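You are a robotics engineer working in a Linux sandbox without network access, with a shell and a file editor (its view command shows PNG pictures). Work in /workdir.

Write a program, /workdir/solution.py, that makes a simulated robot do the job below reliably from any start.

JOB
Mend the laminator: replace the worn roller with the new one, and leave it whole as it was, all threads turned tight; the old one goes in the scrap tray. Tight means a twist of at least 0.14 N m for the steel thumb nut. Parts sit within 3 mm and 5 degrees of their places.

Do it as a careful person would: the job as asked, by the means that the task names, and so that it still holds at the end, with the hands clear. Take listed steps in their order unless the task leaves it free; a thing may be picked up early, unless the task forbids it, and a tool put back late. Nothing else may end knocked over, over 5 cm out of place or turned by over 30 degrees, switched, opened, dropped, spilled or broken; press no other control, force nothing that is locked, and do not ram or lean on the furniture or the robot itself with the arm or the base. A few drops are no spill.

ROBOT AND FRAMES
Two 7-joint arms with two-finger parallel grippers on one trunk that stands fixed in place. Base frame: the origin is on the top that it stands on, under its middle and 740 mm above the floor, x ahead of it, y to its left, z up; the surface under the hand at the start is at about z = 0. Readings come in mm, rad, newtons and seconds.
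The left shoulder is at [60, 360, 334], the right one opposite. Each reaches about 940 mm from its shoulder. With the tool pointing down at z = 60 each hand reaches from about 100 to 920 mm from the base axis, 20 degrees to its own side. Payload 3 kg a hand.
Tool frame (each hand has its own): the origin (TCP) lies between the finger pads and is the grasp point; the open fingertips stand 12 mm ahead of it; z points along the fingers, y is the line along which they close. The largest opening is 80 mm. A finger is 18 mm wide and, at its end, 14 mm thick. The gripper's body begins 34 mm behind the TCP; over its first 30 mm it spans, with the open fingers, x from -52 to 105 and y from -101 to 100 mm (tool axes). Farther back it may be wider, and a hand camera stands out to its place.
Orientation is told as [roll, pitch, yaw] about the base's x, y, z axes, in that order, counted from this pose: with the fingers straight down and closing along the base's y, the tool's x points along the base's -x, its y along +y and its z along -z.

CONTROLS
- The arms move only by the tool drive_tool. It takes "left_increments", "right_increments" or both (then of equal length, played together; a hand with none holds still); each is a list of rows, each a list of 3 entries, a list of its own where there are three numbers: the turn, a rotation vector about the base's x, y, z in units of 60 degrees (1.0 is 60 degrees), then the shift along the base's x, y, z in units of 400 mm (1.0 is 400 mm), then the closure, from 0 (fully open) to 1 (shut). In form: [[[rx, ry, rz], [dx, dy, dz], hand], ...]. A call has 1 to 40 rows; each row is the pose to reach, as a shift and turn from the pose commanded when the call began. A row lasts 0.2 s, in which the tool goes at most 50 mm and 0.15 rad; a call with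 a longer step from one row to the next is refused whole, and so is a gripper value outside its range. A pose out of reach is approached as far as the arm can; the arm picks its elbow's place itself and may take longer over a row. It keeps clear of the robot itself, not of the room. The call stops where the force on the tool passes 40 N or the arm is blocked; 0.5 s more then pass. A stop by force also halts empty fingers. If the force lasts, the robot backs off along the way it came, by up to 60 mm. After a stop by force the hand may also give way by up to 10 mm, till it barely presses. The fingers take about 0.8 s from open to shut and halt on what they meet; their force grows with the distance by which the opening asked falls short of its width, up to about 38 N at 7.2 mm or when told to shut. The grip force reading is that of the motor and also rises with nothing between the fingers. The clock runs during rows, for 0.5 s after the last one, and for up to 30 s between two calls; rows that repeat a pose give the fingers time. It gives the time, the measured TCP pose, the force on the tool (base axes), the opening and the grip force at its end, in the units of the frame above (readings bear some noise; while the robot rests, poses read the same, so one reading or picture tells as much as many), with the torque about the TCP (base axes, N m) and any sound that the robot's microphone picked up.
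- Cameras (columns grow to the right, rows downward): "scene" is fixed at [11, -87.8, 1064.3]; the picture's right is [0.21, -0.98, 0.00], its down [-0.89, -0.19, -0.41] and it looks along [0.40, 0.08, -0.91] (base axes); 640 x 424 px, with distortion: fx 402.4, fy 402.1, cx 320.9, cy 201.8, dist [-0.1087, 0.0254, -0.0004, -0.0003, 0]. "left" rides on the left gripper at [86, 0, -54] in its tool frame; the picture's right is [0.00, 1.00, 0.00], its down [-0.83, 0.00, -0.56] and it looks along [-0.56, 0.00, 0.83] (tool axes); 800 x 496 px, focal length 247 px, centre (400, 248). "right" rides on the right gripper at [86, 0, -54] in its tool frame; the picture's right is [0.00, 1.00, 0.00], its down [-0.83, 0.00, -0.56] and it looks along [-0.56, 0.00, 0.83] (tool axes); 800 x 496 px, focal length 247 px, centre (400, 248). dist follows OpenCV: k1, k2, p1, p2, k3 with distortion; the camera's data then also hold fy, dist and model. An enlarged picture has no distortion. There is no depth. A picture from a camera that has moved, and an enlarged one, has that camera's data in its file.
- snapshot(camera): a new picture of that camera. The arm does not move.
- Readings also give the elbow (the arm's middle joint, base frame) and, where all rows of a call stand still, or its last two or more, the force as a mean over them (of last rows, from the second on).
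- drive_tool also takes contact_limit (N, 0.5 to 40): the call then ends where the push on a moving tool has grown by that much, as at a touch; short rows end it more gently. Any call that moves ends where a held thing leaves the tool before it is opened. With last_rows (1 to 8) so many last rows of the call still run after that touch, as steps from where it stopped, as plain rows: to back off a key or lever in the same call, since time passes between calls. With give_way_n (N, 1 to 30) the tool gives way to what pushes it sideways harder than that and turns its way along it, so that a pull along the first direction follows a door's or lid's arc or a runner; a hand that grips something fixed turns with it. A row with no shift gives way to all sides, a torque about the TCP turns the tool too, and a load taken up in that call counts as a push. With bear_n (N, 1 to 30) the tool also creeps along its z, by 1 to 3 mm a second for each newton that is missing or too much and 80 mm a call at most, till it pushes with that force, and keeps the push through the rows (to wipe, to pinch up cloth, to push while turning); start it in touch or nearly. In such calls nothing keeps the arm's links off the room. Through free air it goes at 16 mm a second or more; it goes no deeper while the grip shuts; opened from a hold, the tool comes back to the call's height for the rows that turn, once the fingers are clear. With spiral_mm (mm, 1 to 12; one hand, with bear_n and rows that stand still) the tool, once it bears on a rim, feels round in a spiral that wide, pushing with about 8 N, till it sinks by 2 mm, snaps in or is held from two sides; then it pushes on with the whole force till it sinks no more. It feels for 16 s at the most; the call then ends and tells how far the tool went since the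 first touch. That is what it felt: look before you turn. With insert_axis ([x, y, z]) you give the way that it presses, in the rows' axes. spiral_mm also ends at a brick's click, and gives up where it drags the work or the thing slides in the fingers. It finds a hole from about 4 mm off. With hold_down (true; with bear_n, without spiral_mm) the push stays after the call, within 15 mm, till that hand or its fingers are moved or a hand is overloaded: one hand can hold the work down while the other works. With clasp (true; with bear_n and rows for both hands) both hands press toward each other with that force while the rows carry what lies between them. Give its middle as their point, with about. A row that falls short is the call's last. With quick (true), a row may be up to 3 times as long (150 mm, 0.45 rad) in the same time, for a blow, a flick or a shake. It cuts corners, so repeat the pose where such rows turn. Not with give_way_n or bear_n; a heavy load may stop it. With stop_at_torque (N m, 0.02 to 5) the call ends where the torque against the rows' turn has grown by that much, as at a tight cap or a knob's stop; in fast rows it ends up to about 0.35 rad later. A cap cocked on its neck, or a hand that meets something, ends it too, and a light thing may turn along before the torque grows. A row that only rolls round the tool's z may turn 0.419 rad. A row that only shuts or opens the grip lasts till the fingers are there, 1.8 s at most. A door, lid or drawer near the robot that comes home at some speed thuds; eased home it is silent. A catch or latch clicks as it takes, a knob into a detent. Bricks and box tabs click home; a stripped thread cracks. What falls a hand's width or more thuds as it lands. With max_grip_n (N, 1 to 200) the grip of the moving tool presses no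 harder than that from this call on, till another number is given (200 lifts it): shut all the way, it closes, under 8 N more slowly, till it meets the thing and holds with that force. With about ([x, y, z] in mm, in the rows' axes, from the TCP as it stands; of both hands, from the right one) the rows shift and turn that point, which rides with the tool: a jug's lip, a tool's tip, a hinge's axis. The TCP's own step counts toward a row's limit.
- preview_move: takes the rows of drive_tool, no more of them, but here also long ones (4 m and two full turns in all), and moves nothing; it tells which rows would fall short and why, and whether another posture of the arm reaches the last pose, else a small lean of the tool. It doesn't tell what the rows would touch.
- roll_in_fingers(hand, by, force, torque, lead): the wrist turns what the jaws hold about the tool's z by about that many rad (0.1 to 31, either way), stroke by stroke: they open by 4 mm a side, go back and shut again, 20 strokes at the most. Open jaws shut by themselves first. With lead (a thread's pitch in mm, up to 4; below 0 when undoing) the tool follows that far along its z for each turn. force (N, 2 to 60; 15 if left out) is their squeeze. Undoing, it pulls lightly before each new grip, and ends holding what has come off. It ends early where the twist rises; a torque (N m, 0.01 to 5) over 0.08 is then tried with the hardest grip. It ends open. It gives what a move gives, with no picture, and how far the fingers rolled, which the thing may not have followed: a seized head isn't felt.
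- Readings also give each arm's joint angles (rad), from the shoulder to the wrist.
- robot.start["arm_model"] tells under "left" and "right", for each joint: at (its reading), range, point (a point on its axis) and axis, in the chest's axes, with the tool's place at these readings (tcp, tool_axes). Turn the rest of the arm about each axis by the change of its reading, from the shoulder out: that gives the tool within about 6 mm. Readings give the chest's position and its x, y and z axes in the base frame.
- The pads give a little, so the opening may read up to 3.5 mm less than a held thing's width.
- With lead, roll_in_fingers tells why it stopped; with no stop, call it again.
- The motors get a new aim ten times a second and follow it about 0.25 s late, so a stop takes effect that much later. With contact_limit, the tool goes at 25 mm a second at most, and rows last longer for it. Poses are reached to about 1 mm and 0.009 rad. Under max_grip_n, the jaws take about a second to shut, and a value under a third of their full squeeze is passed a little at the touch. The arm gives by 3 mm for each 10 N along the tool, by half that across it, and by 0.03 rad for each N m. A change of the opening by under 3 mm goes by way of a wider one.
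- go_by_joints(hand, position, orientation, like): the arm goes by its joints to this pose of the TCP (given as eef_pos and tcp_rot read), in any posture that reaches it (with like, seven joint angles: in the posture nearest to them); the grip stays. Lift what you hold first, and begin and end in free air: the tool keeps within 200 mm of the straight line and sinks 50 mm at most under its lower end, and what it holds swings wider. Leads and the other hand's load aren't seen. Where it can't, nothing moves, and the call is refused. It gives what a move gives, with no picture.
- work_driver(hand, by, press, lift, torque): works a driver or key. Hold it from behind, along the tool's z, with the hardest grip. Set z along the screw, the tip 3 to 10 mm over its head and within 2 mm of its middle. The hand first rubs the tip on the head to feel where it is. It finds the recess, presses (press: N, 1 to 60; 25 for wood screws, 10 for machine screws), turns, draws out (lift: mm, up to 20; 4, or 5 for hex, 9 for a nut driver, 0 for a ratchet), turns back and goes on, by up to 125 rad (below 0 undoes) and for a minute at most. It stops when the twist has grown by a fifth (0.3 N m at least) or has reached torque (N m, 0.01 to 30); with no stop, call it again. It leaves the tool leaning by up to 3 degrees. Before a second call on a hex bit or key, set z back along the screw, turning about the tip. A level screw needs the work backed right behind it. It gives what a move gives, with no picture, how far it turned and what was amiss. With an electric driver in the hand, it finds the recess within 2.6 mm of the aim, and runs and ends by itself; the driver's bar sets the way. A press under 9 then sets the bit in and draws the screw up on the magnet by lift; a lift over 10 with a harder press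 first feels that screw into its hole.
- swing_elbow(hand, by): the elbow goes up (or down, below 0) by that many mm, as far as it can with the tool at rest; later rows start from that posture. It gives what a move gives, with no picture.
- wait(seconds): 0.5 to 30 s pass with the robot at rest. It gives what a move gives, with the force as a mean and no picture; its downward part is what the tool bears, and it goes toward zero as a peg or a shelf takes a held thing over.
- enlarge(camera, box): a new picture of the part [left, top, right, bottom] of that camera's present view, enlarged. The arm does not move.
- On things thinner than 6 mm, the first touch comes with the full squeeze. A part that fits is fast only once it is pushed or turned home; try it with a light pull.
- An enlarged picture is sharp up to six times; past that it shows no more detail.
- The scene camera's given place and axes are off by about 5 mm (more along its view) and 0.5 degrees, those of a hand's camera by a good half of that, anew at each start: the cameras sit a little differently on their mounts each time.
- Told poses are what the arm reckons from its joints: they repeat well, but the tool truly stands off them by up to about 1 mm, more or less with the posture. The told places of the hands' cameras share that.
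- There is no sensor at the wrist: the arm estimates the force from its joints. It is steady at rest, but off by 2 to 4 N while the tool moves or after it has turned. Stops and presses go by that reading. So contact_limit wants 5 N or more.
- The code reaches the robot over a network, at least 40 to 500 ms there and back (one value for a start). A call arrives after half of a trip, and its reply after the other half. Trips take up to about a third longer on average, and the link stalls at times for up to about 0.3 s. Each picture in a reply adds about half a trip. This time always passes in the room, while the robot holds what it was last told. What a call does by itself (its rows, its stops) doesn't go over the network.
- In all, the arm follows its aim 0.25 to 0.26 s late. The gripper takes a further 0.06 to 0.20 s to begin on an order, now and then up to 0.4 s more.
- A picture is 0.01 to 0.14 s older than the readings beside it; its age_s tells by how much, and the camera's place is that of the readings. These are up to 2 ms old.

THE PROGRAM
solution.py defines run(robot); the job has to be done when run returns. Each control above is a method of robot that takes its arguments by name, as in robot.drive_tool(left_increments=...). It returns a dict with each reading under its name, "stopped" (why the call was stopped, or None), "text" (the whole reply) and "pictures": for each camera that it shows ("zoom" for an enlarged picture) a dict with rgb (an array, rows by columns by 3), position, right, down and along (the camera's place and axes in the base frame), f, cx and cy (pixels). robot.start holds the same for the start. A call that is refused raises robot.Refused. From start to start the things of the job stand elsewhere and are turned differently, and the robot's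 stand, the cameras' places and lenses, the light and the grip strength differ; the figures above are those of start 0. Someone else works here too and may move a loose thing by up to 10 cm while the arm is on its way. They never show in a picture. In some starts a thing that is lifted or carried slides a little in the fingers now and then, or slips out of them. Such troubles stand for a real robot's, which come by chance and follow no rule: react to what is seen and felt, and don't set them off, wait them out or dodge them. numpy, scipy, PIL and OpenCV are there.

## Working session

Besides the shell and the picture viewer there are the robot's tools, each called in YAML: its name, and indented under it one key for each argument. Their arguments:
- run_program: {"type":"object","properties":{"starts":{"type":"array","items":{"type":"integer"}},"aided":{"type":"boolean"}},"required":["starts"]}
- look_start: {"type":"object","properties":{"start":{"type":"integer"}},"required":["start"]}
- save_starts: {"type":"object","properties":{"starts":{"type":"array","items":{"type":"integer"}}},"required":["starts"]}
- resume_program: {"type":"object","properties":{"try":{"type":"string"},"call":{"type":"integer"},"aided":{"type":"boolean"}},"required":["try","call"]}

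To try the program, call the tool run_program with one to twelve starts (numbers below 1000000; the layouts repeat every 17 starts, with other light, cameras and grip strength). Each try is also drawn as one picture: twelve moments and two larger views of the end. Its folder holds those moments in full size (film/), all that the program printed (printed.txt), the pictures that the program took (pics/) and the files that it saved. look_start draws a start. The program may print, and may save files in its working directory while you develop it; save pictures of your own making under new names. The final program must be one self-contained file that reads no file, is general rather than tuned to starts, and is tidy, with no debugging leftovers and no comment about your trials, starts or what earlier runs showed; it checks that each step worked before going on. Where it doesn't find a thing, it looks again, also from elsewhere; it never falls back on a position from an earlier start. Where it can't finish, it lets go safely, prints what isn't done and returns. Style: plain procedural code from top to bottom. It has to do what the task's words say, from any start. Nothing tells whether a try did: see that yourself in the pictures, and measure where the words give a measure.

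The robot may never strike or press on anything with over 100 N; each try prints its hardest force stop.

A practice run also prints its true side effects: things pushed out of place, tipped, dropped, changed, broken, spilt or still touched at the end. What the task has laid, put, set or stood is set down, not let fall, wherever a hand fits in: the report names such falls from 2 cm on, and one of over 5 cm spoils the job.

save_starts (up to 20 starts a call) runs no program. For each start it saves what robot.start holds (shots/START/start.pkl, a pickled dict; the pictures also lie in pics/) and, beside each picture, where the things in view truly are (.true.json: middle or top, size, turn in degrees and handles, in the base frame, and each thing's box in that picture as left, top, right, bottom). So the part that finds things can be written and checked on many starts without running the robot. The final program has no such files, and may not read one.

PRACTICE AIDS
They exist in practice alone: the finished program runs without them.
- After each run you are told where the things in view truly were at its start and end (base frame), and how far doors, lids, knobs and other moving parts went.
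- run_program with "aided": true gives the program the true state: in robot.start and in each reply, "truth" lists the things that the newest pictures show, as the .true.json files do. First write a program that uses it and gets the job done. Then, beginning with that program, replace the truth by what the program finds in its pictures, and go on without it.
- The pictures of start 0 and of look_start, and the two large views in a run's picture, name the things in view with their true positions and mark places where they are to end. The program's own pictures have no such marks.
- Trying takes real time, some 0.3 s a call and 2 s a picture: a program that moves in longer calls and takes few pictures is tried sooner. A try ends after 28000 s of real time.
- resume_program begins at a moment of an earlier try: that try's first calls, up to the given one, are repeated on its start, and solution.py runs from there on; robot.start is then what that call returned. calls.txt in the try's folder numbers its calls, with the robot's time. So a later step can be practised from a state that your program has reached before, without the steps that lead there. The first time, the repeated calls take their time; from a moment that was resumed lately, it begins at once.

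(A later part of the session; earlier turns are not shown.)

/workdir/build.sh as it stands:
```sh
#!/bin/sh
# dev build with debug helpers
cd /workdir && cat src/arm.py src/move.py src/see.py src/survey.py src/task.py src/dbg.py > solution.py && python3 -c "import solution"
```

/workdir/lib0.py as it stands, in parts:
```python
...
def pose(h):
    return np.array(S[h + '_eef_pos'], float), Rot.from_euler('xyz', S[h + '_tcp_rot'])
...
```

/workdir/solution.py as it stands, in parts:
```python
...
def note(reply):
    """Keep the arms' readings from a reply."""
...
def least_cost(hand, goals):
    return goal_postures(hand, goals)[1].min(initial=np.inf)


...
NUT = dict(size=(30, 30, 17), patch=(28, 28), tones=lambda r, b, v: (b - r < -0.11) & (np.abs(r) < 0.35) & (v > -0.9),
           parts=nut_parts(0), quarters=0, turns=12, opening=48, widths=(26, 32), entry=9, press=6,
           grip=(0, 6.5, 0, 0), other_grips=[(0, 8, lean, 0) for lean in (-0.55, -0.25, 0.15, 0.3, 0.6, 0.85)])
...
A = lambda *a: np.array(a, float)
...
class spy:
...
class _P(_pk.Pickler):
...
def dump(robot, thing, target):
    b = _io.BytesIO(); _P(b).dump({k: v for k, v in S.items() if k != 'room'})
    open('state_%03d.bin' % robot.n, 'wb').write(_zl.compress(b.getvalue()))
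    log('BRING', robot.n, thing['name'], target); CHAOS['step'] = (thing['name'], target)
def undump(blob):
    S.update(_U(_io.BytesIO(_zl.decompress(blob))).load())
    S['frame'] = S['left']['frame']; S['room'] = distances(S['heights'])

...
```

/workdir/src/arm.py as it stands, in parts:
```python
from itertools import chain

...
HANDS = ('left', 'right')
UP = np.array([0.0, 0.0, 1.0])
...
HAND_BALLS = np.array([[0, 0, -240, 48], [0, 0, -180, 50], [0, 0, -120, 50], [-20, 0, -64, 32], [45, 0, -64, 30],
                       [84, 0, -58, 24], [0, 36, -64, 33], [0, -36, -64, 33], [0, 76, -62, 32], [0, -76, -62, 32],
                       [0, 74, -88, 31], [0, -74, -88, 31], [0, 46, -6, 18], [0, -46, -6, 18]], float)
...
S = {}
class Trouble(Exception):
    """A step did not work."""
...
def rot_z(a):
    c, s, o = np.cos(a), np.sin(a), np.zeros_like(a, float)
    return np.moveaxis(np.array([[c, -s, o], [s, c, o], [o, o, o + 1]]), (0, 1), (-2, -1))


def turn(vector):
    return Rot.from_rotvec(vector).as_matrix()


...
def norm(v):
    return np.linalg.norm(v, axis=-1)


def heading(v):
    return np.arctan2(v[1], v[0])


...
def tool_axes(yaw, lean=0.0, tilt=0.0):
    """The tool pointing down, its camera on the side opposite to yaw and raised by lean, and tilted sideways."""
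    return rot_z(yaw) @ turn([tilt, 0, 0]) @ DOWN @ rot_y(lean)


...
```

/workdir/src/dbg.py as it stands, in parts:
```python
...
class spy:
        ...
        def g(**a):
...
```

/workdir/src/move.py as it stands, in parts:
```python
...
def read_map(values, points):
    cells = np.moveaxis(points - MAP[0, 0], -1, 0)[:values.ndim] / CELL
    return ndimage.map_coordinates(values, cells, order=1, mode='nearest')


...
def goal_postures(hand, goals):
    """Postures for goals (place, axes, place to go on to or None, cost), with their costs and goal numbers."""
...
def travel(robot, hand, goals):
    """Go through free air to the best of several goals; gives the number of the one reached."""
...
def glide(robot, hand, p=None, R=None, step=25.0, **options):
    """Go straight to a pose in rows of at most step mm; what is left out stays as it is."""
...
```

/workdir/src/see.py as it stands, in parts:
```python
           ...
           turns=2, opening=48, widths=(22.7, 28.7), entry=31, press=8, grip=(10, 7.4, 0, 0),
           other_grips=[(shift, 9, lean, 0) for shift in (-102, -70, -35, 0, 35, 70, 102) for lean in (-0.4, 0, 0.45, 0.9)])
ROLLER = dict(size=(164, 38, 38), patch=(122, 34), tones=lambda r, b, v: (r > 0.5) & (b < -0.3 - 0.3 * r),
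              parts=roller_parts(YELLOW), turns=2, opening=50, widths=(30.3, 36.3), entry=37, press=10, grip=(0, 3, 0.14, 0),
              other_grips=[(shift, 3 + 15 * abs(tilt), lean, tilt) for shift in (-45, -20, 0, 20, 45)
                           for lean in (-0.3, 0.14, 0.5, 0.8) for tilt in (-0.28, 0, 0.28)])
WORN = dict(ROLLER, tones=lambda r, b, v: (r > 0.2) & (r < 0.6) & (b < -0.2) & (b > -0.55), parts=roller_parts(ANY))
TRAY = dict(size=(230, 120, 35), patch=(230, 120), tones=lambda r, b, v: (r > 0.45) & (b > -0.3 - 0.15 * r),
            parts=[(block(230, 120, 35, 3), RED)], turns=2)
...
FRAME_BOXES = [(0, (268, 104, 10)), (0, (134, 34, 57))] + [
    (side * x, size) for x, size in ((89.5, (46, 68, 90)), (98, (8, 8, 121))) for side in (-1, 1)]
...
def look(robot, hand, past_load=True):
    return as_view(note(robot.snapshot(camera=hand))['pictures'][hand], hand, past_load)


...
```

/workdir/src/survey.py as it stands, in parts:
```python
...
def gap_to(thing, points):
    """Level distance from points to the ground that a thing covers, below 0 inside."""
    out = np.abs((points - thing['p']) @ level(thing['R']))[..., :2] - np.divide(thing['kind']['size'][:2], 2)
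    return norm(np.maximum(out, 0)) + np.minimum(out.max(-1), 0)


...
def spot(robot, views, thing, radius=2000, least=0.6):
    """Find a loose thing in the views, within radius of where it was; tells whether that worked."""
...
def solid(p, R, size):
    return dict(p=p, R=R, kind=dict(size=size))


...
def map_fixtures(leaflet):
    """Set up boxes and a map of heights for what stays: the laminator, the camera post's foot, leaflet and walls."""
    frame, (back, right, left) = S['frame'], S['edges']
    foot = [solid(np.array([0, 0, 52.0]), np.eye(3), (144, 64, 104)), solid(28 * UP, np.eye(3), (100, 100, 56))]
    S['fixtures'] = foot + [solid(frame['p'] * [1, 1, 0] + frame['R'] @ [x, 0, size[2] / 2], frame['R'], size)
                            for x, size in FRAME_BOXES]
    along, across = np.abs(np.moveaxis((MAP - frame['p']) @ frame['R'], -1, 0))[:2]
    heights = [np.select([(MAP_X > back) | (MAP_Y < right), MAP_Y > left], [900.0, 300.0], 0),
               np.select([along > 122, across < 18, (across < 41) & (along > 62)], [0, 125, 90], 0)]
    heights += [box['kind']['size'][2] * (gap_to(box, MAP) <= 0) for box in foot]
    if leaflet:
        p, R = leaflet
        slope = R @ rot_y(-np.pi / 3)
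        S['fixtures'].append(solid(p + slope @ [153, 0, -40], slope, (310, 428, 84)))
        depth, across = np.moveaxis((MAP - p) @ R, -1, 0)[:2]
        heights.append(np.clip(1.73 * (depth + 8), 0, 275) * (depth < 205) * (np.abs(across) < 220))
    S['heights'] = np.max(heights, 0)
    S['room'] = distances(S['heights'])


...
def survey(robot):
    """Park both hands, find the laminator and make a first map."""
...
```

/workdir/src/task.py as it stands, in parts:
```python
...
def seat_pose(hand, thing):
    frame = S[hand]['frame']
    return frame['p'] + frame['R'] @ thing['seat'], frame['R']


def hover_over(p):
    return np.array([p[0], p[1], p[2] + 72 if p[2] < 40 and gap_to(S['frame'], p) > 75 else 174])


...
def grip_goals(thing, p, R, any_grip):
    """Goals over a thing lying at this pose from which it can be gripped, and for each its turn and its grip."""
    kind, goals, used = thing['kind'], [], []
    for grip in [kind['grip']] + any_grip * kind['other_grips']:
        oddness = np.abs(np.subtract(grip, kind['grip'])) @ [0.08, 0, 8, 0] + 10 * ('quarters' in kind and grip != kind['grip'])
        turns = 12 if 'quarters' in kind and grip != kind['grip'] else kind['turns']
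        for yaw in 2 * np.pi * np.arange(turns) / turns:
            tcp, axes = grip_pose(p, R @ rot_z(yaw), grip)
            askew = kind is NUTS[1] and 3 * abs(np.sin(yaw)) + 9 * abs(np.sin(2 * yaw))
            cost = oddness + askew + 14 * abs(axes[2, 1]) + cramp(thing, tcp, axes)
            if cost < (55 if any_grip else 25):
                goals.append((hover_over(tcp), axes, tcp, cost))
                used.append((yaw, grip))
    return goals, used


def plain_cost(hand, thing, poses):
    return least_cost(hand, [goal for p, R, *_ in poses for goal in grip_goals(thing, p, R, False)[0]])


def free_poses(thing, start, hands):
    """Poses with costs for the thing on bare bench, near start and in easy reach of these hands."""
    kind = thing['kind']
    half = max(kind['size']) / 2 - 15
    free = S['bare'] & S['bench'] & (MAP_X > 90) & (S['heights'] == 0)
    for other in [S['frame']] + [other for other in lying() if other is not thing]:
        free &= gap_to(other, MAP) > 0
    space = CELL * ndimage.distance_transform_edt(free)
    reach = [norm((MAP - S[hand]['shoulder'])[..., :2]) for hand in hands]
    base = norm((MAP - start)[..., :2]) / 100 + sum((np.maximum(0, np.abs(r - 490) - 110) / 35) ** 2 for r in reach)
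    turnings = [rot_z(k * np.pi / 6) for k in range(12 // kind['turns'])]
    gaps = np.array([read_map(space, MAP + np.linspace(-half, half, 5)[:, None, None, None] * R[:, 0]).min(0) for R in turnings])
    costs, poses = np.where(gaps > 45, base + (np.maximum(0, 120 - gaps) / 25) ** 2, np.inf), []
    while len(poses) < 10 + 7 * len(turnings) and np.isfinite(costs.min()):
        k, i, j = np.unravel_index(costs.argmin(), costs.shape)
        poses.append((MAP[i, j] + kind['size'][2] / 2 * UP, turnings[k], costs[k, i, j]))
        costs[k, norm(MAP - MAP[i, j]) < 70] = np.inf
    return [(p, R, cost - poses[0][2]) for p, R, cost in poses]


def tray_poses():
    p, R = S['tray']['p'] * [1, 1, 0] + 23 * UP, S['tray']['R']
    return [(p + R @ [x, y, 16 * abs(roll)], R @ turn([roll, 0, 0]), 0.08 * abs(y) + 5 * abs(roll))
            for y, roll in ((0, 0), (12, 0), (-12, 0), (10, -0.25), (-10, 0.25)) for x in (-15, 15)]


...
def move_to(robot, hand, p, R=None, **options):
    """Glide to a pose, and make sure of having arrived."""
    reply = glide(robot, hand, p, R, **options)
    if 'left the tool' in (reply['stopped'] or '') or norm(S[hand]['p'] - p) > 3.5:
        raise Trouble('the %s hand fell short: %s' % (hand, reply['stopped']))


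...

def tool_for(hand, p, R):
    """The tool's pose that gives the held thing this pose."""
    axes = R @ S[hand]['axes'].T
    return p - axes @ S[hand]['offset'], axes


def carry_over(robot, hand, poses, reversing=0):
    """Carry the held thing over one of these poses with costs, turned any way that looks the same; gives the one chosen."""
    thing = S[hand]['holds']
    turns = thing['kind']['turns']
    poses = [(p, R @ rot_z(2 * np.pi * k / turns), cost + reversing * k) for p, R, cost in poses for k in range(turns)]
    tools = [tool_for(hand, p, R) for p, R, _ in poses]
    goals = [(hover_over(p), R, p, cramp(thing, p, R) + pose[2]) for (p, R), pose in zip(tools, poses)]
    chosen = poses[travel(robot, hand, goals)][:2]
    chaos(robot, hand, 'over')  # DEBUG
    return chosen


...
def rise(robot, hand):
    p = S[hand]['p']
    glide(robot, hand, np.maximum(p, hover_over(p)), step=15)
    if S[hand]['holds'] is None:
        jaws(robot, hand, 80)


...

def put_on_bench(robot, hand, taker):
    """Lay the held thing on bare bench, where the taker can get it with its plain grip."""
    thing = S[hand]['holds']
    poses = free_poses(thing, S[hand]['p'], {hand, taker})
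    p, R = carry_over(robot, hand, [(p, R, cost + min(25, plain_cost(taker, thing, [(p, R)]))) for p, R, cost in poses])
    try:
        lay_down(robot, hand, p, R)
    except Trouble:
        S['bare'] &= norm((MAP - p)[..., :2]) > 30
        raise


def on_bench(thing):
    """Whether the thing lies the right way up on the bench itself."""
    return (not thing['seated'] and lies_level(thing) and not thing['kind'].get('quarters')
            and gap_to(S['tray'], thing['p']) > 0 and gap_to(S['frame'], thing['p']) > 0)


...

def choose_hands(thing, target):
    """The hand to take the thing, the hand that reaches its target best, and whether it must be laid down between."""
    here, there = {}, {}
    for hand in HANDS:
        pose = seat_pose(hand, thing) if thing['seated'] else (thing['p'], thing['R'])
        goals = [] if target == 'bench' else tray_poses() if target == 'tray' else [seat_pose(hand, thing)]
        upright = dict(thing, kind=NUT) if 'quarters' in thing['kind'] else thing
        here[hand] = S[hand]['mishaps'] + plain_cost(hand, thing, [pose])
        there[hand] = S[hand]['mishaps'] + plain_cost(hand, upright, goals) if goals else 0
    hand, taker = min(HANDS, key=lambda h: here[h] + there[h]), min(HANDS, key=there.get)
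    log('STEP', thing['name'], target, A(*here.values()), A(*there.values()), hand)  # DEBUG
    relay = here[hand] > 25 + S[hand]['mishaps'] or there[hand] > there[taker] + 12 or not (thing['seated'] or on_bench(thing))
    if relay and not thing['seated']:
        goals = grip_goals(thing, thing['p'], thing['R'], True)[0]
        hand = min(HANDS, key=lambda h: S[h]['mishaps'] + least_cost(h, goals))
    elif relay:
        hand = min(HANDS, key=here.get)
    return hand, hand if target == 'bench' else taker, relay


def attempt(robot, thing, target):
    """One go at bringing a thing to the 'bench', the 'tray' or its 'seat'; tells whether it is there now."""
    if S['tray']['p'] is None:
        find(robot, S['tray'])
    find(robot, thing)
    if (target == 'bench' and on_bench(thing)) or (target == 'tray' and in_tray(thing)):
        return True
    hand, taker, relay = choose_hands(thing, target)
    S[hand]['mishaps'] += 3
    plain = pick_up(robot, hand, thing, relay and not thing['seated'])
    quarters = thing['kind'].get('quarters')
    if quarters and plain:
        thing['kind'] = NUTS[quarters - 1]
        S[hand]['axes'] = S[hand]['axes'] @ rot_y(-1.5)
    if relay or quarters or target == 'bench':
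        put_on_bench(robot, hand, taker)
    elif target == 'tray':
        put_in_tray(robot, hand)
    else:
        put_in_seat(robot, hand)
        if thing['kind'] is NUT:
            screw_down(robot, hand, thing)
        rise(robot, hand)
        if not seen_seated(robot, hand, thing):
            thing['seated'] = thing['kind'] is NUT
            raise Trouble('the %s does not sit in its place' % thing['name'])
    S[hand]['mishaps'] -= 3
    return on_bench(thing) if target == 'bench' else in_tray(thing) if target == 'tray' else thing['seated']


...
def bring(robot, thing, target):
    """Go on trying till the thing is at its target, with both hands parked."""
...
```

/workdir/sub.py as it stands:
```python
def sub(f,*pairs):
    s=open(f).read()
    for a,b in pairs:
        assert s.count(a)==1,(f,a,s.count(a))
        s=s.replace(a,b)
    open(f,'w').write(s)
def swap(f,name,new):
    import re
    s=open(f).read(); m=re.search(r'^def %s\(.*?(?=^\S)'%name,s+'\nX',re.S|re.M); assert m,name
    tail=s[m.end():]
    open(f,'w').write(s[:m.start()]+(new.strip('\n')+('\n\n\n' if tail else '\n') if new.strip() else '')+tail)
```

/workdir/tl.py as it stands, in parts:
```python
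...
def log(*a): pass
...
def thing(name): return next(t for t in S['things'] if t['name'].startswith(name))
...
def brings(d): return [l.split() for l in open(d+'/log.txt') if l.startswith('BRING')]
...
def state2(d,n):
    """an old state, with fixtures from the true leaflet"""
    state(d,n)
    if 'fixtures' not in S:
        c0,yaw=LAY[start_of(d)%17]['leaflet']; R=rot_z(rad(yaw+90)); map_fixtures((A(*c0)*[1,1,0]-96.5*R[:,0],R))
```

```bash
cd /workdir; cat > e2.py <<'E'
from sub import sub, swap
sub('src/see.py',
("""           other_grips=[(shift, 9, lean, 0) for shift in (-102, -70, -35, 0, 35, 70, 102) for lean in (-0.4, 0, 0.45, 0.9)])""",
"""           other_grips=[(shift, 9, lean, 0) for shift in (-102, -70, -35, 0, 35, 70, 102)
                        for lean in (-0.4, 0, 0.35, 0.9 if shift < -60 else 0.62)])"""),
("""              other_grips=[(shift, 3 + 15 * abs(tilt), lean, tilt) for shift in (-45, -20, 0, 20, 45)
                           for lean in (-0.3, 0.14, 0.5, 0.8) for tilt in (-0.28, 0, 0.28)])""",
"""              other_grips=[(shift, 7 if tilt or lean > 0.3 else 3, lean, tilt) for shift in (-48, -24, 0, 24, 48)
                           for lean in (-0.3, 0.14, 0.7 if shift < -40 else 0.48) for tilt in (-0.28, 0, 0.28)])"""))
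sub('src/survey.py',
("""    S['fixtures'] = foot + [solid(frame['p'] * [1, 1, 0] + frame['R'] @ [x, 0, size[2] / 2], frame['R'], size)
                            for x, size in FRAME_BOXES]
""","""    S['fixtures'] = foot + [solid(S[hand]['shoulder'] * [1, 1, 0], np.eye(3), (136, 136, 600)) for hand in HANDS]
    S['fixtures'] += [solid(frame['p'] * [1, 1, 0] + frame['R'] @ [x, 0, size[2] / 2], frame['R'], size)
                      for x, size in FRAME_BOXES]
"""),
("for what stays: the laminator, the camera post's foot, leaflet and walls.","for what stays put: the robot's stand, laminator, leaflet and walls."))
sub('src/task.py',("gap_to(S['frame'], p) > 75 else 174","gap_to(S['frame'], p) > 95 else 174"))
swap('src/task.py','cramp','''
def room_round(thing, points):
    """Distance from points to the nearest thing other than this one; of the tray, only the walls count."""
    gaps = []
    for box in S['fixtures'] + [other for other in S['things'] if other is not thing and other['p'] is not None]:
        out = np.abs((points - box['p']) @ box['R']) - np.divide(box['kind']['size'], 2)
        gaps.append(np.hypot(norm(out.clip(0)), out[..., :2].max(-1).clip(None, 0) * (box['kind'] is TRAY)))
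    return np.min(gaps, 0)


def cramp(thing, p, R, opening):
    """A cost for the hand's body, or fingers that far apart, coming near other things with the tool at p."""
    fingers = [[0, side * (opening / 2 + y), z, r] for y, z, r in ((7, 3, 9), (17, -20, 15)) for side in (-1, 1)]
    own = np.r_[HAND_BALLS[:-2], fingers]
    gaps = room_round(thing, p[..., None, :] + own[:, :3] @ R.T) - own[:, 3]
    body, fingers = gaps[..., :-4].min(-1), gaps[..., -4:].min(-1)
    return np.where(body < 0, np.inf, 0.04 * (18 - body).clip(0) ** 2 + (0.4 * (8 - fingers).clip(0) ** 2).clip(0, 40))


def goal_over(thing, p, R, cost):
    """The goal from which the tool goes down to a pose at the thing; places where it was blocked before cost more."""
    if thing['seat'] is None or norm(p - S['frame']['p'] - S['frame']['R'] @ thing['seat']) > 22:
        cost = cost + cramp(thing, p, R, thing['kind']['opening'])
    return hover_over(p), R, p, cost + grudge(p, R)


def grudge(p, R):
    return sum(5 + 10 * (R[:, 2] @ axes[:, 2] > 0.98 and abs(R[:, 1] @ axes[:, 1]) > 0.96)
               for place, axes in S['blocked'] if norm(p - place) < 12)
''')
sub('src/task.py',
("""            cost = oddness + askew + 14 * abs(axes[2, 1]) + cramp(thing, tcp, axes)
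            if cost < (55 if any_grip else 25):
                goals.append((hover_over(tcp), axes, tcp, cost))
""","""            goal = goal_over(thing, tcp, axes, oddness + askew + 14 * abs(axes[2, 1]))
            if goal[3] < (55 if any_grip else 25):
                goals.append(goal)
"""),
("""    tools = [tool_for(hand, p, R) for p, R, _ in poses]
    goals = [(hover_over(p), R, p, cramp(thing, p, R) + pose[2]) for (p, R), pose in zip(tools, poses)]
""","""    goals = [goal_over(thing, *tool_for(hand, p, R), cost) for p, R, cost in poses]
"""),
("""def free_poses(""","""def drag_goals(thing):
    \"\"\"Goals from which shut fingertips can press on a thing and draw it to a roomier place, and the shifts to there.\"\"\"
    length, width, height = thing['kind']['size']
    spine = np.outer(np.unique(np.linspace(-1, 1, 5) * max(0, length / 2 - 15)), thing['R'][:, 0])
    shifts = np.concatenate([far * rot_z(np.arange(36) * np.pi / 18)[:, :, 0] for far in (40, 80, 120, 170, 230)])
    ways = np.linspace(0, 1, 12)[:, None, None] * shifts
    gaps = room_round(thing, thing['p'] + spine + ways[:, :, None]).min(2)
    ends = thing['p'] + shifts
    costs = norm(shifts) / 60 + ((120 - room_round(thing, ends)).clip(0) / 25) ** 2
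    costs[(gaps.min(0) < min(gaps[0, 0], width / 2) - 2) | (read_map(1.0 * S['bench'], ends) < 1)] = np.inf
    best, found = np.argsort(costs)[:30], []
    for offset in spine:
        astray = (0.06 * norm(offset) - 0.04 * shifts[best] @ offset / norm(shifts[best]))
        for yaw, lean in product(np.arange(24) * np.pi / 12, (-0.5, -0.25, 0, 0.25, 0.5, 0.75)):
            R = S['frame']['R'] @ tool_axes(yaw, lean)
            p = thing['p'] + offset + height / 2 * UP - R @ [-9 * np.sign(lean), 0, 12]
            if cramp(thing, p, R, 0) < 30:
                total = costs[best] + astray + 4 * abs(lean) + grudge(p, R) + cramp(thing, p + ways[::2, best], R, 0).max(0)
                found.append(((hover_over(p), R, p, total.min()), shifts[best[total.argmin()]]))
    found = sorted(found, key=lambda f: f[0][3])[:100]
    return [goal for goal, _ in found], [shift for _, shift in found]


def free_poses("""),
("""def tool_for(""","""def drag(robot, hand, thing, goals, shifts):
    \"\"\"Press lightly on a thing with shut fingertips, and draw it over the bench.\"\"\"
    arm, before = S[hand], dict(thing)
    k = travel(robot, hand, goals)
    if not spot(robot, [look(robot, hand)], thing, 130) or norm(thing['p'] - before['p']) > 15:
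        raise Trouble('the %s is not where it was' % thing['name'])
    p, R = goals[k][2] + thing['p'] - before['p'], goals[k][1]
    S['blocked'].append((p, R))
    arm['closure'] = 0.98
    move_to(robot, hand, hover_over(p), R)
    move_to(robot, hand, p + 14 * UP, R, step=10, contact_limit=10)
    if not glide(robot, hand, p - 8 * UP, R, step=2, contact_limit=6)['stopped']:
        raise Trouble('the fingertips did not meet the %s' % thing['name'])
    glide(robot, hand, arm['p'] - 2.5 * UP)
    glide(robot, hand, arm['p'] + shifts[k], step=8, contact_limit=20)
    thing['p'] = thing['p'] + (arm['p'] - p) * [1, 1, 0]
    rise(robot, hand)


def tool_for("""),
("""    return [(p + R @ [x, y, 16 * abs(roll)], R @ turn([roll, 0, 0]), 0.08 * abs(y) + 5 * abs(roll))
            for y, roll in ((0, 0), (12, 0), (-12, 0), (10, -0.25), (-10, 0.25)) for x in (-15, 15)]
""","""    return [(p + R @ [x, y, 16 * abs(roll)], R @ rot_z(yaw) @ turn([roll, 0, 0]), 0.08 * abs(y) + 5 * abs(roll) + 8 * abs(yaw))
            for y, roll in ((0, 0), (12, 0), (-12, 0), (10, -0.25), (-10, 0.25)) for x in (-17, 17) for yaw in (0, -0.24, 0.24)]
"""))
sub('src/arm.py',("from itertools import chain","from itertools import chain, product"))
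E
python3 e2.py; ./build.sh; cat > t43.py <<'E'
from tl import *
def why(d,n=None):
    l=brings(d); l=l[-1] if n is None else next(x for x in l if int(x[1])==n)
    state2(d,int(l[1])); S['blocked']=[]; t=thing(l[2]); k=t['kind']; F=S['frame']
    print('==',d[5:],l[1],t['name'],t['p'].round(),k.get('quarters'),'yaw %.0f pitch %.0f'%(np.degrees(heading(t['R'][:,0])),np.degrees(np.arcsin(t['R'][2,0]))),'rel',(t['p']-F['p'])[:2].round(),'room %.0f'%room_round(t,t['p']))
    goals,used=grip_goals(t,t['p'],t['R'],True)
    for nm,(goals,used) in (('grip',(goals,used)),('drag',drag_goals(t))):
      out='   %s n%d min %.0f '%(nm,len(goals),min([g[3] for g in goals],default=np.inf))
      for h in HANDS:
        q,c,i=goal_postures(h,goals)
        if len(c):
            i=i[c.argmin()]; R=goals[i][1]; out+='| %s %.0f (%.0f) cam dir %.0f lean %.2f at %s %s'%(h[0],c.min(),goals[i][3],np.degrees(heading(R[:,0])),np.arcsin(R[2,0]),(goals[i][2]-t['p']).round(),used[i][1] if nm=='grip' else used[i].round())
      print(out)
if __name__=='__main__':
    for d in sorted(glob.glob(sys.argv[1])):
        if 'Done' not in open(d+'/printed.txt').read(): t0=time.time(); why(d); print('   %.1fs'%(time.time()-t0))
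E
python3 t43.py 'runs/028_start*'
```

```text
== 028_start0 751 first nut [543.  -8.  15.] 1 yaw 62 pitch 0 rel [224.  71.] room 15
   grip n3 min 50 | l 51 (50) cam dir -178 lean -0.25 at [0. 0. 2.] (0, 2.5, -0.25, 0)| r 51 (50) cam dir -178 lean -0.25 at [0. 0. 2.] (0, 2.5, -0.25, 0)
   drag n28 min 4 | l 5 (4) cam dir -180 lean -0.25 at [ 6.  0. 29.] [-77.  92.   0.]| r 5 (4) cam dir -180 lean -0.25 at [ 6.  0. 29.] [-77.  92.   0.]
   1.5s
== 028_start10 314 first nut [465. -49.   9.] 0 yaw 90 pitch 0 rel [146.  81.] room 17
   grip n1 min 48 
   drag n3 min 13 
   0.9s
== 028_start11 669 second nut [ 390. -238.    9.] 0 yaw 90 pitch 0 rel [  71. -108.] room 20
   grip n2 min 22 | l 25 (22) cam dir -0 lean -0.25 at [0. 0. 8.] (0, 8, -0.25, 0)| r 25 (22) cam dir -0 lean -0.25 at [0. 0. 8.] (0, 8, -0.25, 0)
   drag n22 min 5 | l 12 (7) cam dir -165 lean 0.75 at [ 2.  0. 23.] [ -30. -167.    0.]| r 7 (5) cam dir -30 lean -0.50 at [-2.  1. 23.] [  41. -113.    0.]
   1.3s
== 028_start12 405 bar [ 425. -224.    7.] None yaw 97 pitch 0 rel [106.   6.] room 54
   grip n1 min 27 | r 36 (27) cam dir 97 lean 0.90 at [  12. -101.    9.] (-102, 9, 0.9, 0)
   drag n100 min 6 | l 9 (7) cam dir -150 lean 0.50 at [-2. -1. 22.] [  -0. -230.    0.]| r 9 (7) cam dir -165 lean 0.50 at [-2. -1. 22.] [  -0. -230.    0.]
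   2.2s
== 028_start13 428 new roller [387. -54.  18.] None yaw -85 pitch 1 rel [67. 76.] room 17
   grip n0 min inf 
   drag n89 min 12 | l 13 (12) cam dir -165 lean 0.50 at [-2. -1. 34.] [  40. -227.    0.]| r 13 (12) cam dir -165 lean 0.50 at [-2. -1. 34.] [  40. -227.    0.]
   2.5s
== 028_start14 162 second nut [ 127. -284.    9.] 2 yaw 90 pitch 0 rel [-192. -154.] room 8
   grip n0 min inf 
   drag n0 min inf 
   0.8s
== 028_start3 362 new roller [ 483. -141.   19.] None yaw 79 pitch -0 rel [163. -10.] room 22
   grip n0 min inf 
   drag n100 min 6 | l 6 (6) cam dir 150 lean 0.00 at [ 0.  0. 31.] [-21. 118.   0.]| r 8 (6) cam dir 165 lean 0.00 at [ 6. 33. 31.] [-21. 118.   0.]
   2.5s
== 028_start4 329 bar [ 172. -167.    7.] None yaw 97 pitch 0 rel [-96.  12.] room 44
   grip n0 min inf 
   drag n100 min 1 | l 5 (3) cam dir -180 lean 0.25 at [-6. -0. 21.] [-80.   0.   0.]| r 23 (12) cam dir -60 lean 0.25 at [-9. 92. 21.] [-38. -14.   0.]
   2.3s
== 028_start5 455 second nut [ 411. -235.    8.] 0 yaw 90 pitch 0 rel [  92. -105.] room 40
   grip n0 min inf 
   drag n4 min 15 | l 20 (17) cam dir -165 lean 0.50 at [-2. -1. 23.] [ -79. -216.    0.]| r 19 (17) cam dir -165 lean 0.50 at [-2. -1. 23.] [ -79. -216.    0.]
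   0.8s
== 028_start6 488 bar [245. -15.   7.] None yaw 87 pitch -0 rel [-73. -35.] room 20
   grip n2 min 51 | l 54 (51) cam dir -93 lean -0.40 at [  -4. -102.    9.] (102, 9, -0.4, 0)
   drag n96 min 5 | l 11 (6) cam dir 179 lean -0.25 at [ 6. -0. 21.] [-92. -77.   0.]| r 12 (8) cam dir 179 lean -0.25 at [ 8. 49. 21.] [-69.  40.   0.]
   2.1s
== 028_start7 1228 second nut [363.  70.  15.] 1 yaw 178 pitch 0 rel [44. 99.] room 5
   grip n0 min inf 
   drag n0 min inf 
   0.7s
== 028_start9 541 first nut [ 382. -159.    8.] 0 yaw -172 pitch 23 rel [63. 71.] room 11
   grip n14 min 35 | l 39 (36) cam dir -27 lean -0.59 at [3. 0. 7.] (0, 8, -0.25, 0)| r 37 (35) cam dir 111 lean 0.75 at [3. 0. 7.] (0, 8, 0.6, 0)
   drag n10 min 6 | l 8 (6) cam dir -165 lean 0.75 at [ 2.  0. 23.] [ 85. 147.   0.]| r 8 (6) cam dir -165 lean 0.75 at [ 2.  0. 23.] [ 85. 147.   0.]
   0.9s
```

```bash
cd /workdir; cat > e3.py <<'E'
from sub import sub, swap
swap('src/task.py','choose_hands','''
def choose_hands(thing, target):
    """The hand to take the thing, the hand that reaches its target best, and whether it must be laid down between."""
    here, there = {}, {}
    for hand in HANDS:
        pose = seat_pose(hand, thing) if thing['seated'] else (thing['p'], thing['R'])
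        goals = [] if target == 'bench' else tray_poses() if target == 'tray' else [seat_pose(hand, thing)]
        upright = dict(thing, kind=NUT) if 'quarters' in thing['kind'] else thing
        here[hand] = S[hand]['mishaps'] + plain_cost(hand, thing, [pose])
        there[hand] = S[hand]['mishaps'] + plain_cost(hand, upright, goals) if goals else 0
    hand, taker = min(HANDS, key=lambda h: here[h] + there[h]), min(HANDS, key=there.get)
    log('STEP', thing['name'], target, A(*here.values()), A(*there.values()), hand)  # DEBUG
    relay = here[hand] > 25 + S[hand]['mishaps'] or there[hand] > there[taker] + 12 or not (thing['seated'] or on_bench(thing))
    return min(HANDS, key=here.get) if relay else hand, taker, relay


def best_hand(goals):
    """The cost of the best of these goals, and the hand for it."""
    return min((S[hand]['mishaps'] + least_cost(hand, goals), hand) for hand in HANDS)


def drag_if_cramped(robot, thing, grip_cost):
    """Draw a thing that lies low to a roomier place, if that is much easier than gripping it; tells whether it was."""
    if grip_cost < 28 or thing['p'][2] > thing['kind']['size'][2] / 2 + 14:
        return False
    goals, shifts = drag_goals(thing)
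    cost, hand = best_hand(goals)
    log('DRAG?', thing['name'], grip_cost, cost, hand)  # DEBUG
    if not cost + 15 < grip_cost:
        return False
    drag(robot, hand, thing, goals, shifts)
    return True
''')
sub('src/task.py',
("""    hand, taker, relay = choose_hands(thing, target)
    S[hand]['mishaps'] += 3
""","""    hand, taker, relay = choose_hands(thing, target)
    if relay and not thing['seated']:
        cost, hand = best_hand(grip_goals(thing, thing['p'], thing['R'], True)[0])
        if drag_if_cramped(robot, thing, cost):
            return False
    S[hand]['mishaps'] += 3
"""),
("        put_on_bench(robot, hand, taker)\n    elif target == 'tray':","        put_on_bench(robot, hand, hand if target == 'bench' else taker)\n    elif target == 'tray':"))
E
python3 e3.py; cat > mk.py <<'E'
# usage: mk.py run_dir call [code]: solution.py that goes on from that dumped state
import sys,base64,subprocess
from tl import *
d,n=sys.argv[1],int(sys.argv[2]); l=next(x for x in brings(d) if int(x[1])==n)
state2(d,n)
b=_io.BytesIO(); _P(b).dump({k:v for k,v in S.items() if k!='room'}); blob=base64.b64encode(_zl.compress(b.getvalue())).decode()
subprocess.run(['./build.sh'],check=True)
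code=sys.argv[3] if len(sys.argv)>3 else "bring(robot, T(%r), %r); print('Done.')"%(l[2],l[-1])
open('solution.py','a').write(f'''
def run(robot):
    robot = spy(robot); undump(_b64.b64decode({blob!r})); note(robot.wait(seconds=0.5))
    T = lambda name: next(t for t in S['things'] if t['name'].startswith(name))
    try:
'''+''.join('        '+c+'\n' for c in code.split('\n'))+'''    except Trouble as t: print('STOP', t)
''')
print('built',l)
E
for s in 4 13 0 9 5 3; do echo "$s: $(grep -E '^BRING|^CHAOS' runs/028_start$s/log.txt | cut -c1-28 | tail -14 | tr '\n' ';')"; done
```

```text
4: CHAOS over worn roller [137.;BRING 229 worn roller tray;BRING 233 new roller seat;CHAOS top new roller [  95. ;BRING 262 new roller seat;BRING 289 bar seat;BRING 294 bar seat;BRING 299 bar seat;BRING 304 bar seat;BRING 309 bar seat;BRING 314 bar seat;BRING 319 bar seat;BRING 324 bar seat;BRING 329 bar seat;
13: BRING 264 worn roller tray;CHAOS top worn roller [ 315.;BRING 285 worn roller tray;BRING 332 worn roller tray;BRING 363 new roller seat;CHAOS over new roller [357.2;BRING 393 new roller seat;BRING 398 new roller seat;BRING 403 new roller seat;BRING 408 new roller seat;BRING 413 new roller seat;BRING 418 new roller seat;BRING 423 new roller seat;BRING 428 new roller seat;
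0: BRING 55 first nut bench;CHAOS top first nut [307.8  ;BRING 86 first nut bench;BRING 274 first nut bench;BRING 483 first nut bench;BRING 539 first nut bench;BRING 592 first nut bench;BRING 645 first nut bench;BRING 698 first nut bench;BRING 751 first nut bench;
9: BRING 285 new roller seat;CHAOS lift new roller [ 261.;BRING 310 new roller seat;BRING 340 new roller seat;BRING 371 bar seat;BRING 400 first nut seat;BRING 424 first nut seat;BRING 439 first nut seat;BRING 457 first nut seat;BRING 472 first nut seat;BRING 491 first nut seat;BRING 508 first nut seat;BRING 523 first nut seat;BRING 541 first nut seat;
5: BRING 286 bar seat;BRING 311 bar seat;BRING 343 first nut seat;CHAOS top first nut [304.8  ;BRING 370 first nut seat;BRING 415 second nut seat;BRING 420 second nut seat;BRING 425 second nut seat;BRING 430 second nut seat;BRING 435 second nut seat;BRING 440 second nut seat;BRING 445 second nut seat;BRING 450 second nut seat;BRING 455 second nut seat;
3: BRING 150 worn roller tray;CHAOS top worn roller [ 239.;BRING 171 worn roller tray;BRING 205 worn roller tray;BRING 233 new roller seat;BRING 258 new roller seat;BRING 275 new roller seat;BRING 314 new roller seat;CHAOS over new roller [ 382.;BRING 342 new roller seat;BRING 347 new roller seat;BRING 352 new roller seat;BRING 357 new roller seat;BRING 362 new roller seat;
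```

```bash
cd /workdir; python3 mk.py runs/028_start4 289 "for t in (T('bar'), T('first'), T('worn')):
    find(robot, t); S['blocked'] = []
    goals, shifts = drag_goals(t); cost, hand = best_hand(goals); log('TEST', t['name'], t['p'], cost, hand, truth_now(robot))
    try: drag(robot, hand, t, goals, shifts)
    except Trouble as e: log('TROUBLE', e)
    log('AFTER', t['p'], truth_now(robot)); clear_hands(robot)"
```

```text
Traceback (most recent call last):
  File "/workdir/mk.py", line 6, in <module>
    b=_io.BytesIO(); _P(b).dump({k:v for k,v in S.items() if k!='room'}); blob=base64.b64encode(_zl.compress(b.getvalue())).decode()
      ^^^
NameError: name '_io' is not defined. Did you forget to import '_io'?
```

resume_program:
  try: "028_start4"
  call: 289
  aided: true

```text
start 4: the program ran to its end; ended at 961 s after 13 calls; force stops 0; side effects: none; picture: runs/030_start4/film.png
truly, at the start (base frame, mm): roller middle [113.0, -184.0, 19.0], turned -59.0 degrees; pressure bar middle [269.0, -180.0, 101.0], turned -90.0 degrees; steel thumb nut middle [269.0, -82.0, 117.0], turned -90.0 degrees; steel thumb nut middle [269.0, -278.0, 117.0], turned -90.0 degrees; worn roller middle [269.0, -180.0, 75.0], turned -90.0 degrees; scrap top [159.0, 122.0, 4.0], turned -91.0 degrees; leaflet middle [479.0, -152.0, 133.0], turned -76.0 degrees
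truly, at the end (base frame, mm): roller middle [267.0, -177.0, 98.0], turned -89.0 degrees; pressure bar middle [174.0, -167.0, 7.0], turned -83.0 degrees; steel thumb nut middle [390.0, 165.0, 9.0], turned 101.0 degrees; steel thumb nut middle [504.0, 224.0, 9.0], turned -45.0 degrees; worn roller middle [150.0, 123.0, 23.0], turned 86.0 degrees; scrap top [159.0, 122.0, 4.0], turned -91.0 degrees
Stopped: the laminator is not to be seen. Not done: first nut to the bench, second nut to the bench, bar to the bench, worn roller to the tray, new roller to the seat, bar to the seat, first nut to the seat, second nut to the seat, worn roller to the tray.
```

```bash
cd /workdir; grep -v "^pic\|^glimpse\|^hop" runs/028_start4/log.txt | awk '/^BRING 262/{p=1} /^BRING 294/{p=0} p' | cut -c1-240; cat runs/030_start4/log.txt | cut -c1-200 | head; sed -i 's/^import sys,base64,subprocess/import sys,base64,subprocess,io as _io,zlib as _zl\nfrom tl import _P/' mk.py
```

```text
BRING 262 new roller seat
level new roller support 0.98 None [ 102.01 -178.45   19.  ] 107.3 |T roller [103, -178, 19] y-73.0 t0 z[0.0, 38.0]
STEP new roller seat [ 9.03 16.26] [ 3.45 12.22] left
level new roller support 0.95 None [ 102.48 -177.88   19.  ] -72.8 |T roller [103, -178, 19] y-73.0 t0 z[0.0, 38.0]
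glide left [ 102.48 -177.88   94.  ] -> [ 102.  -178.4   94. ] F [-1.9 -0.3 -0.1] w 50.0 [ 0.55  0.71  0.95  2.1  -0.72  0.89  0.69] {} None [] 911.3
glide left [ 102.48 -177.88   22.  ] -> [ 102.6 -177.6   21.9] F [ 1.4  0.6 -1.5] w 50.0 [ 0.66  0.83  0.8   2.06 -0.84  0.79  0.74] {'contact_limit': 12} None [] 914.8
at grip new roller support 0.94 [ 102.61 -178.29   18.99] [ 0.12 -0.41 -0.  ] |T roller [103, -178, 19] y-73.0 t0 z[0.0, 38.0]
glide left None -> [ 102.6 -177.4   22. ] F [ 1.91  1.17 -0.84] w 33.3 [ 0.66  0.83  0.8   2.06 -0.84  0.79  0.75] {'max_grip_n': 200} None [] 916.9
glide left [ 102.6 -177.4   30. ] -> [ 102.5 -177.    29.3] F [-0.1 -0.1 -3.5] w 33.3 [ 0.65  0.82  0.81  2.07 -0.83  0.79  0.74] {'contact_limit': 15} None [] 917.9
glide left [ 102.6 -177.4   94. ] -> [ 103.2 -177.5   94.5] F [ 1.2  0.3 -0.8] w 33.3 [ 0.55  0.7   0.95  2.11 -0.72  0.88  0.69] {} None [] 920.4
in hand new roller support 0.90 [ 268.8  -179.72  169.96] moved [-0.48  0.19  1.38] [1.87 0.22 0.07] |T roller [269, -180, 171] y-90.0 t0 z[152.0, 190.0]
glide left [ 268.29 -178.59  174.  ] -> [ 268.5 -177.6  173.6] F [-2.  -2.1 -2.3] w 33.3 [ 0.65  0.42  0.61  2.   -0.38  0.95 -0.1 ] {} None [] 923.6
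glide left [ 268.29 -178.59  116.33] -> [ 267.9 -178.5  116.7] F [-0.7  0.9 -1.8] w 33.3 [ 0.69  0.53  0.55  2.   -0.47  0.86 -0.04] {'contact_limit': 12} None [] 926.5
feel new roller [ 0.21  0.09 -1.33] [0.99 2.37 3.34] 33.3 [] stopped in row 5 (left hand): it sank and bears again, or is held from two sides; the commanded pose is now the measured one 934.6
glide left None -> [ 268.5 -178.5   78. ] F [ 0.29  1.3  -0.78] w 50.2 [ 0.71  0.61  0.52  1.99 -0.5   0.8  -0.02] {} None [] 935.8
glide left [ 268.5 -178.5  174. ] -> [ 269.2 -178.6  174.4] F [-1.5  1.3 -0.3] w 50.2 [ 0.64  0.42  0.61  1.99 -0.36  0.96 -0.12] {} None [] 937.9
glide left None -> [ 268.9 -178.7  174.2] F [-0.96  1.44 -0.81] w 79.9 [ 0.64  0.42  0.61  1.99 -0.36  0.96 -0.11] {} None [] 939.1
seated? new roller support 0.84 [ 0.03 -0.06 -1.82] [ 0.66  2.24 -0.08] |T roller [269, -179, 75] y-90.0 t0 z[56.0, 94.0]
BRING 289 bar seat
level bar support 0.86 None [ 172.43 -166.97    7.  ] 97.2 |T pressu [174, -167, 7] y-83.0 t0 z[0.0, 14.0]
STEP bar seat [inf inf] [0.26  inf] left
TROUBLE the left arm found no clear way |T roller [269, -179, 75] y-90.0 t0 z[56.0, 94.0]; pressu [174, -167, 7] y-83.0 t0 z[0.0, 14.0]; steel  [390, 165, 9] y101.0 t0 z[0.0, 17.0]; steel  [504, 224, 9] y-45.0 t0 z[0.0, 17.0]; worn r [184, 
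glide left [399.9 330.1 560. ] -> [399.9 330.1 559.7] F [ 0.3 -0.8  2.9] w 79.7 [ 0.04 -0.26  0.02  1.72  0.04  2.22  0.07] {} None [] 948.0
hop left [400. 330. 520.] [ 0.04 -0.29  0.02  1.86  0.04  2.12  0.07] dq 0.00 None 949.8
glide right [ 399.8 -330.2  559.8] -> [ 400.  -330.1  559.8] F [0.7 0.9 0. ] w 79.9 [ 1.01 -0.38 -0.74  1.72 -0.07  2.23  0.35] {} None [] 950.6
hop right [ 400. -330.  520.] [ 0.86 -0.38 -0.64  1.86 -0.07  2.12  0.3 ] dq 0.05 None 952.4
pic 5 left w None
pic 6 right w None
pic 7 left w None
pic 8 right w None
pic 9 left w None
pic 10 right w None
```

View /workdir/runs/030_start4/film.png

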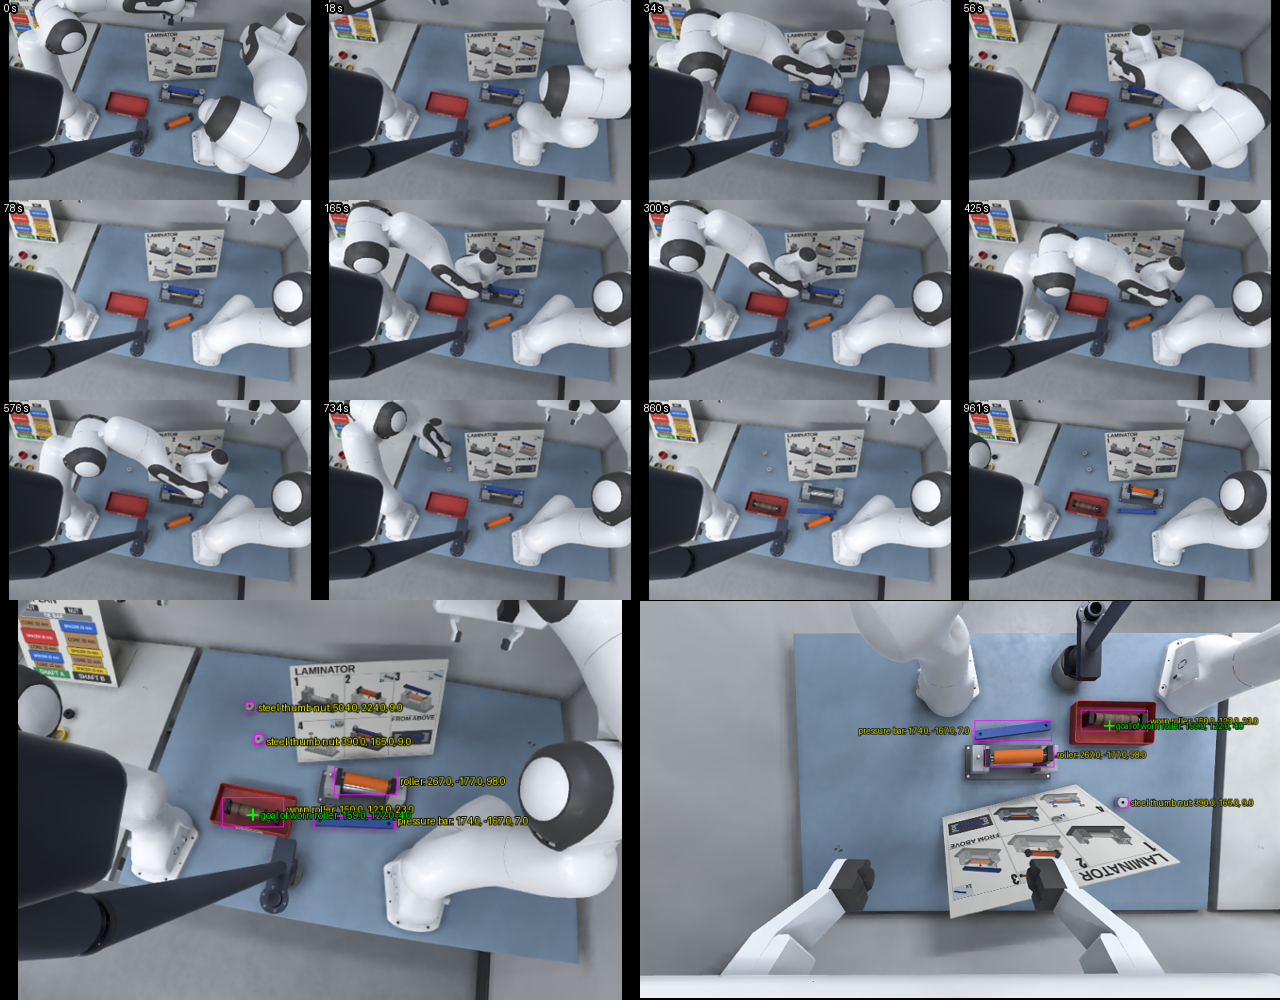

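```bash
cd /workdir; python3 mk.py runs/028_start4 289 "for t in (T('bar'), T('first'), T('worn')):
    find(robot, t); S['blocked'] = []
    goals, shifts = drag_goals(t); cost, hand = best_hand(goals); log('TEST', t['name'], t['p'], cost, hand, truth_now(robot))
    try: drag(robot, hand, t, goals, shifts)
    except Trouble as e: log('TROUBLE', e)
    log('AFTER', t['p'], truth_now(robot)); clear_hands(robot)"
```

```text
built ['BRING', '289', 'bar', 'seat']
```

resume_program:
  try: "028_start4"
  call: 289
  aided: true

```text
start 4: the program ran to its end; ended at 1052 s after 63 calls; force stops 1, the hardest at 40 N; side effects: none; picture: runs/031_start4/film.png
truly, at the start (base frame, mm): roller middle [113.0, -184.0, 19.0], turned -59.0 degrees; pressure bar middle [269.0, -180.0, 101.0], turned -90.0 degrees; steel thumb nut middle [269.0, -82.0, 117.0], turned -90.0 degrees; steel thumb nut middle [269.0, -278.0, 117.0], turned -90.0 degrees; worn roller middle [269.0, -180.0, 75.0], turned -90.0 degrees; scrap top [159.0, 122.0, 4.0], turned -91.0 degrees; leaflet middle [479.0, -152.0, 133.0], turned -76.0 degrees
truly, at the end (base frame, mm): roller middle [268.0, -176.0, 91.0], turned -89.0 degrees; pressure bar middle [156.0, -169.0, 7.0], turned -84.0 degrees; steel thumb nut middle [359.0, 172.0, 9.0], turned 101.0 degrees; steel thumb nut middle [504.0, 224.0, 9.0], turned -45.0 degrees; worn roller middle [175.0, 95.0, 23.0], turned 86.0 degrees; scrap top [184.0, 94.0, 4.0], turned -91.0 degrees
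```

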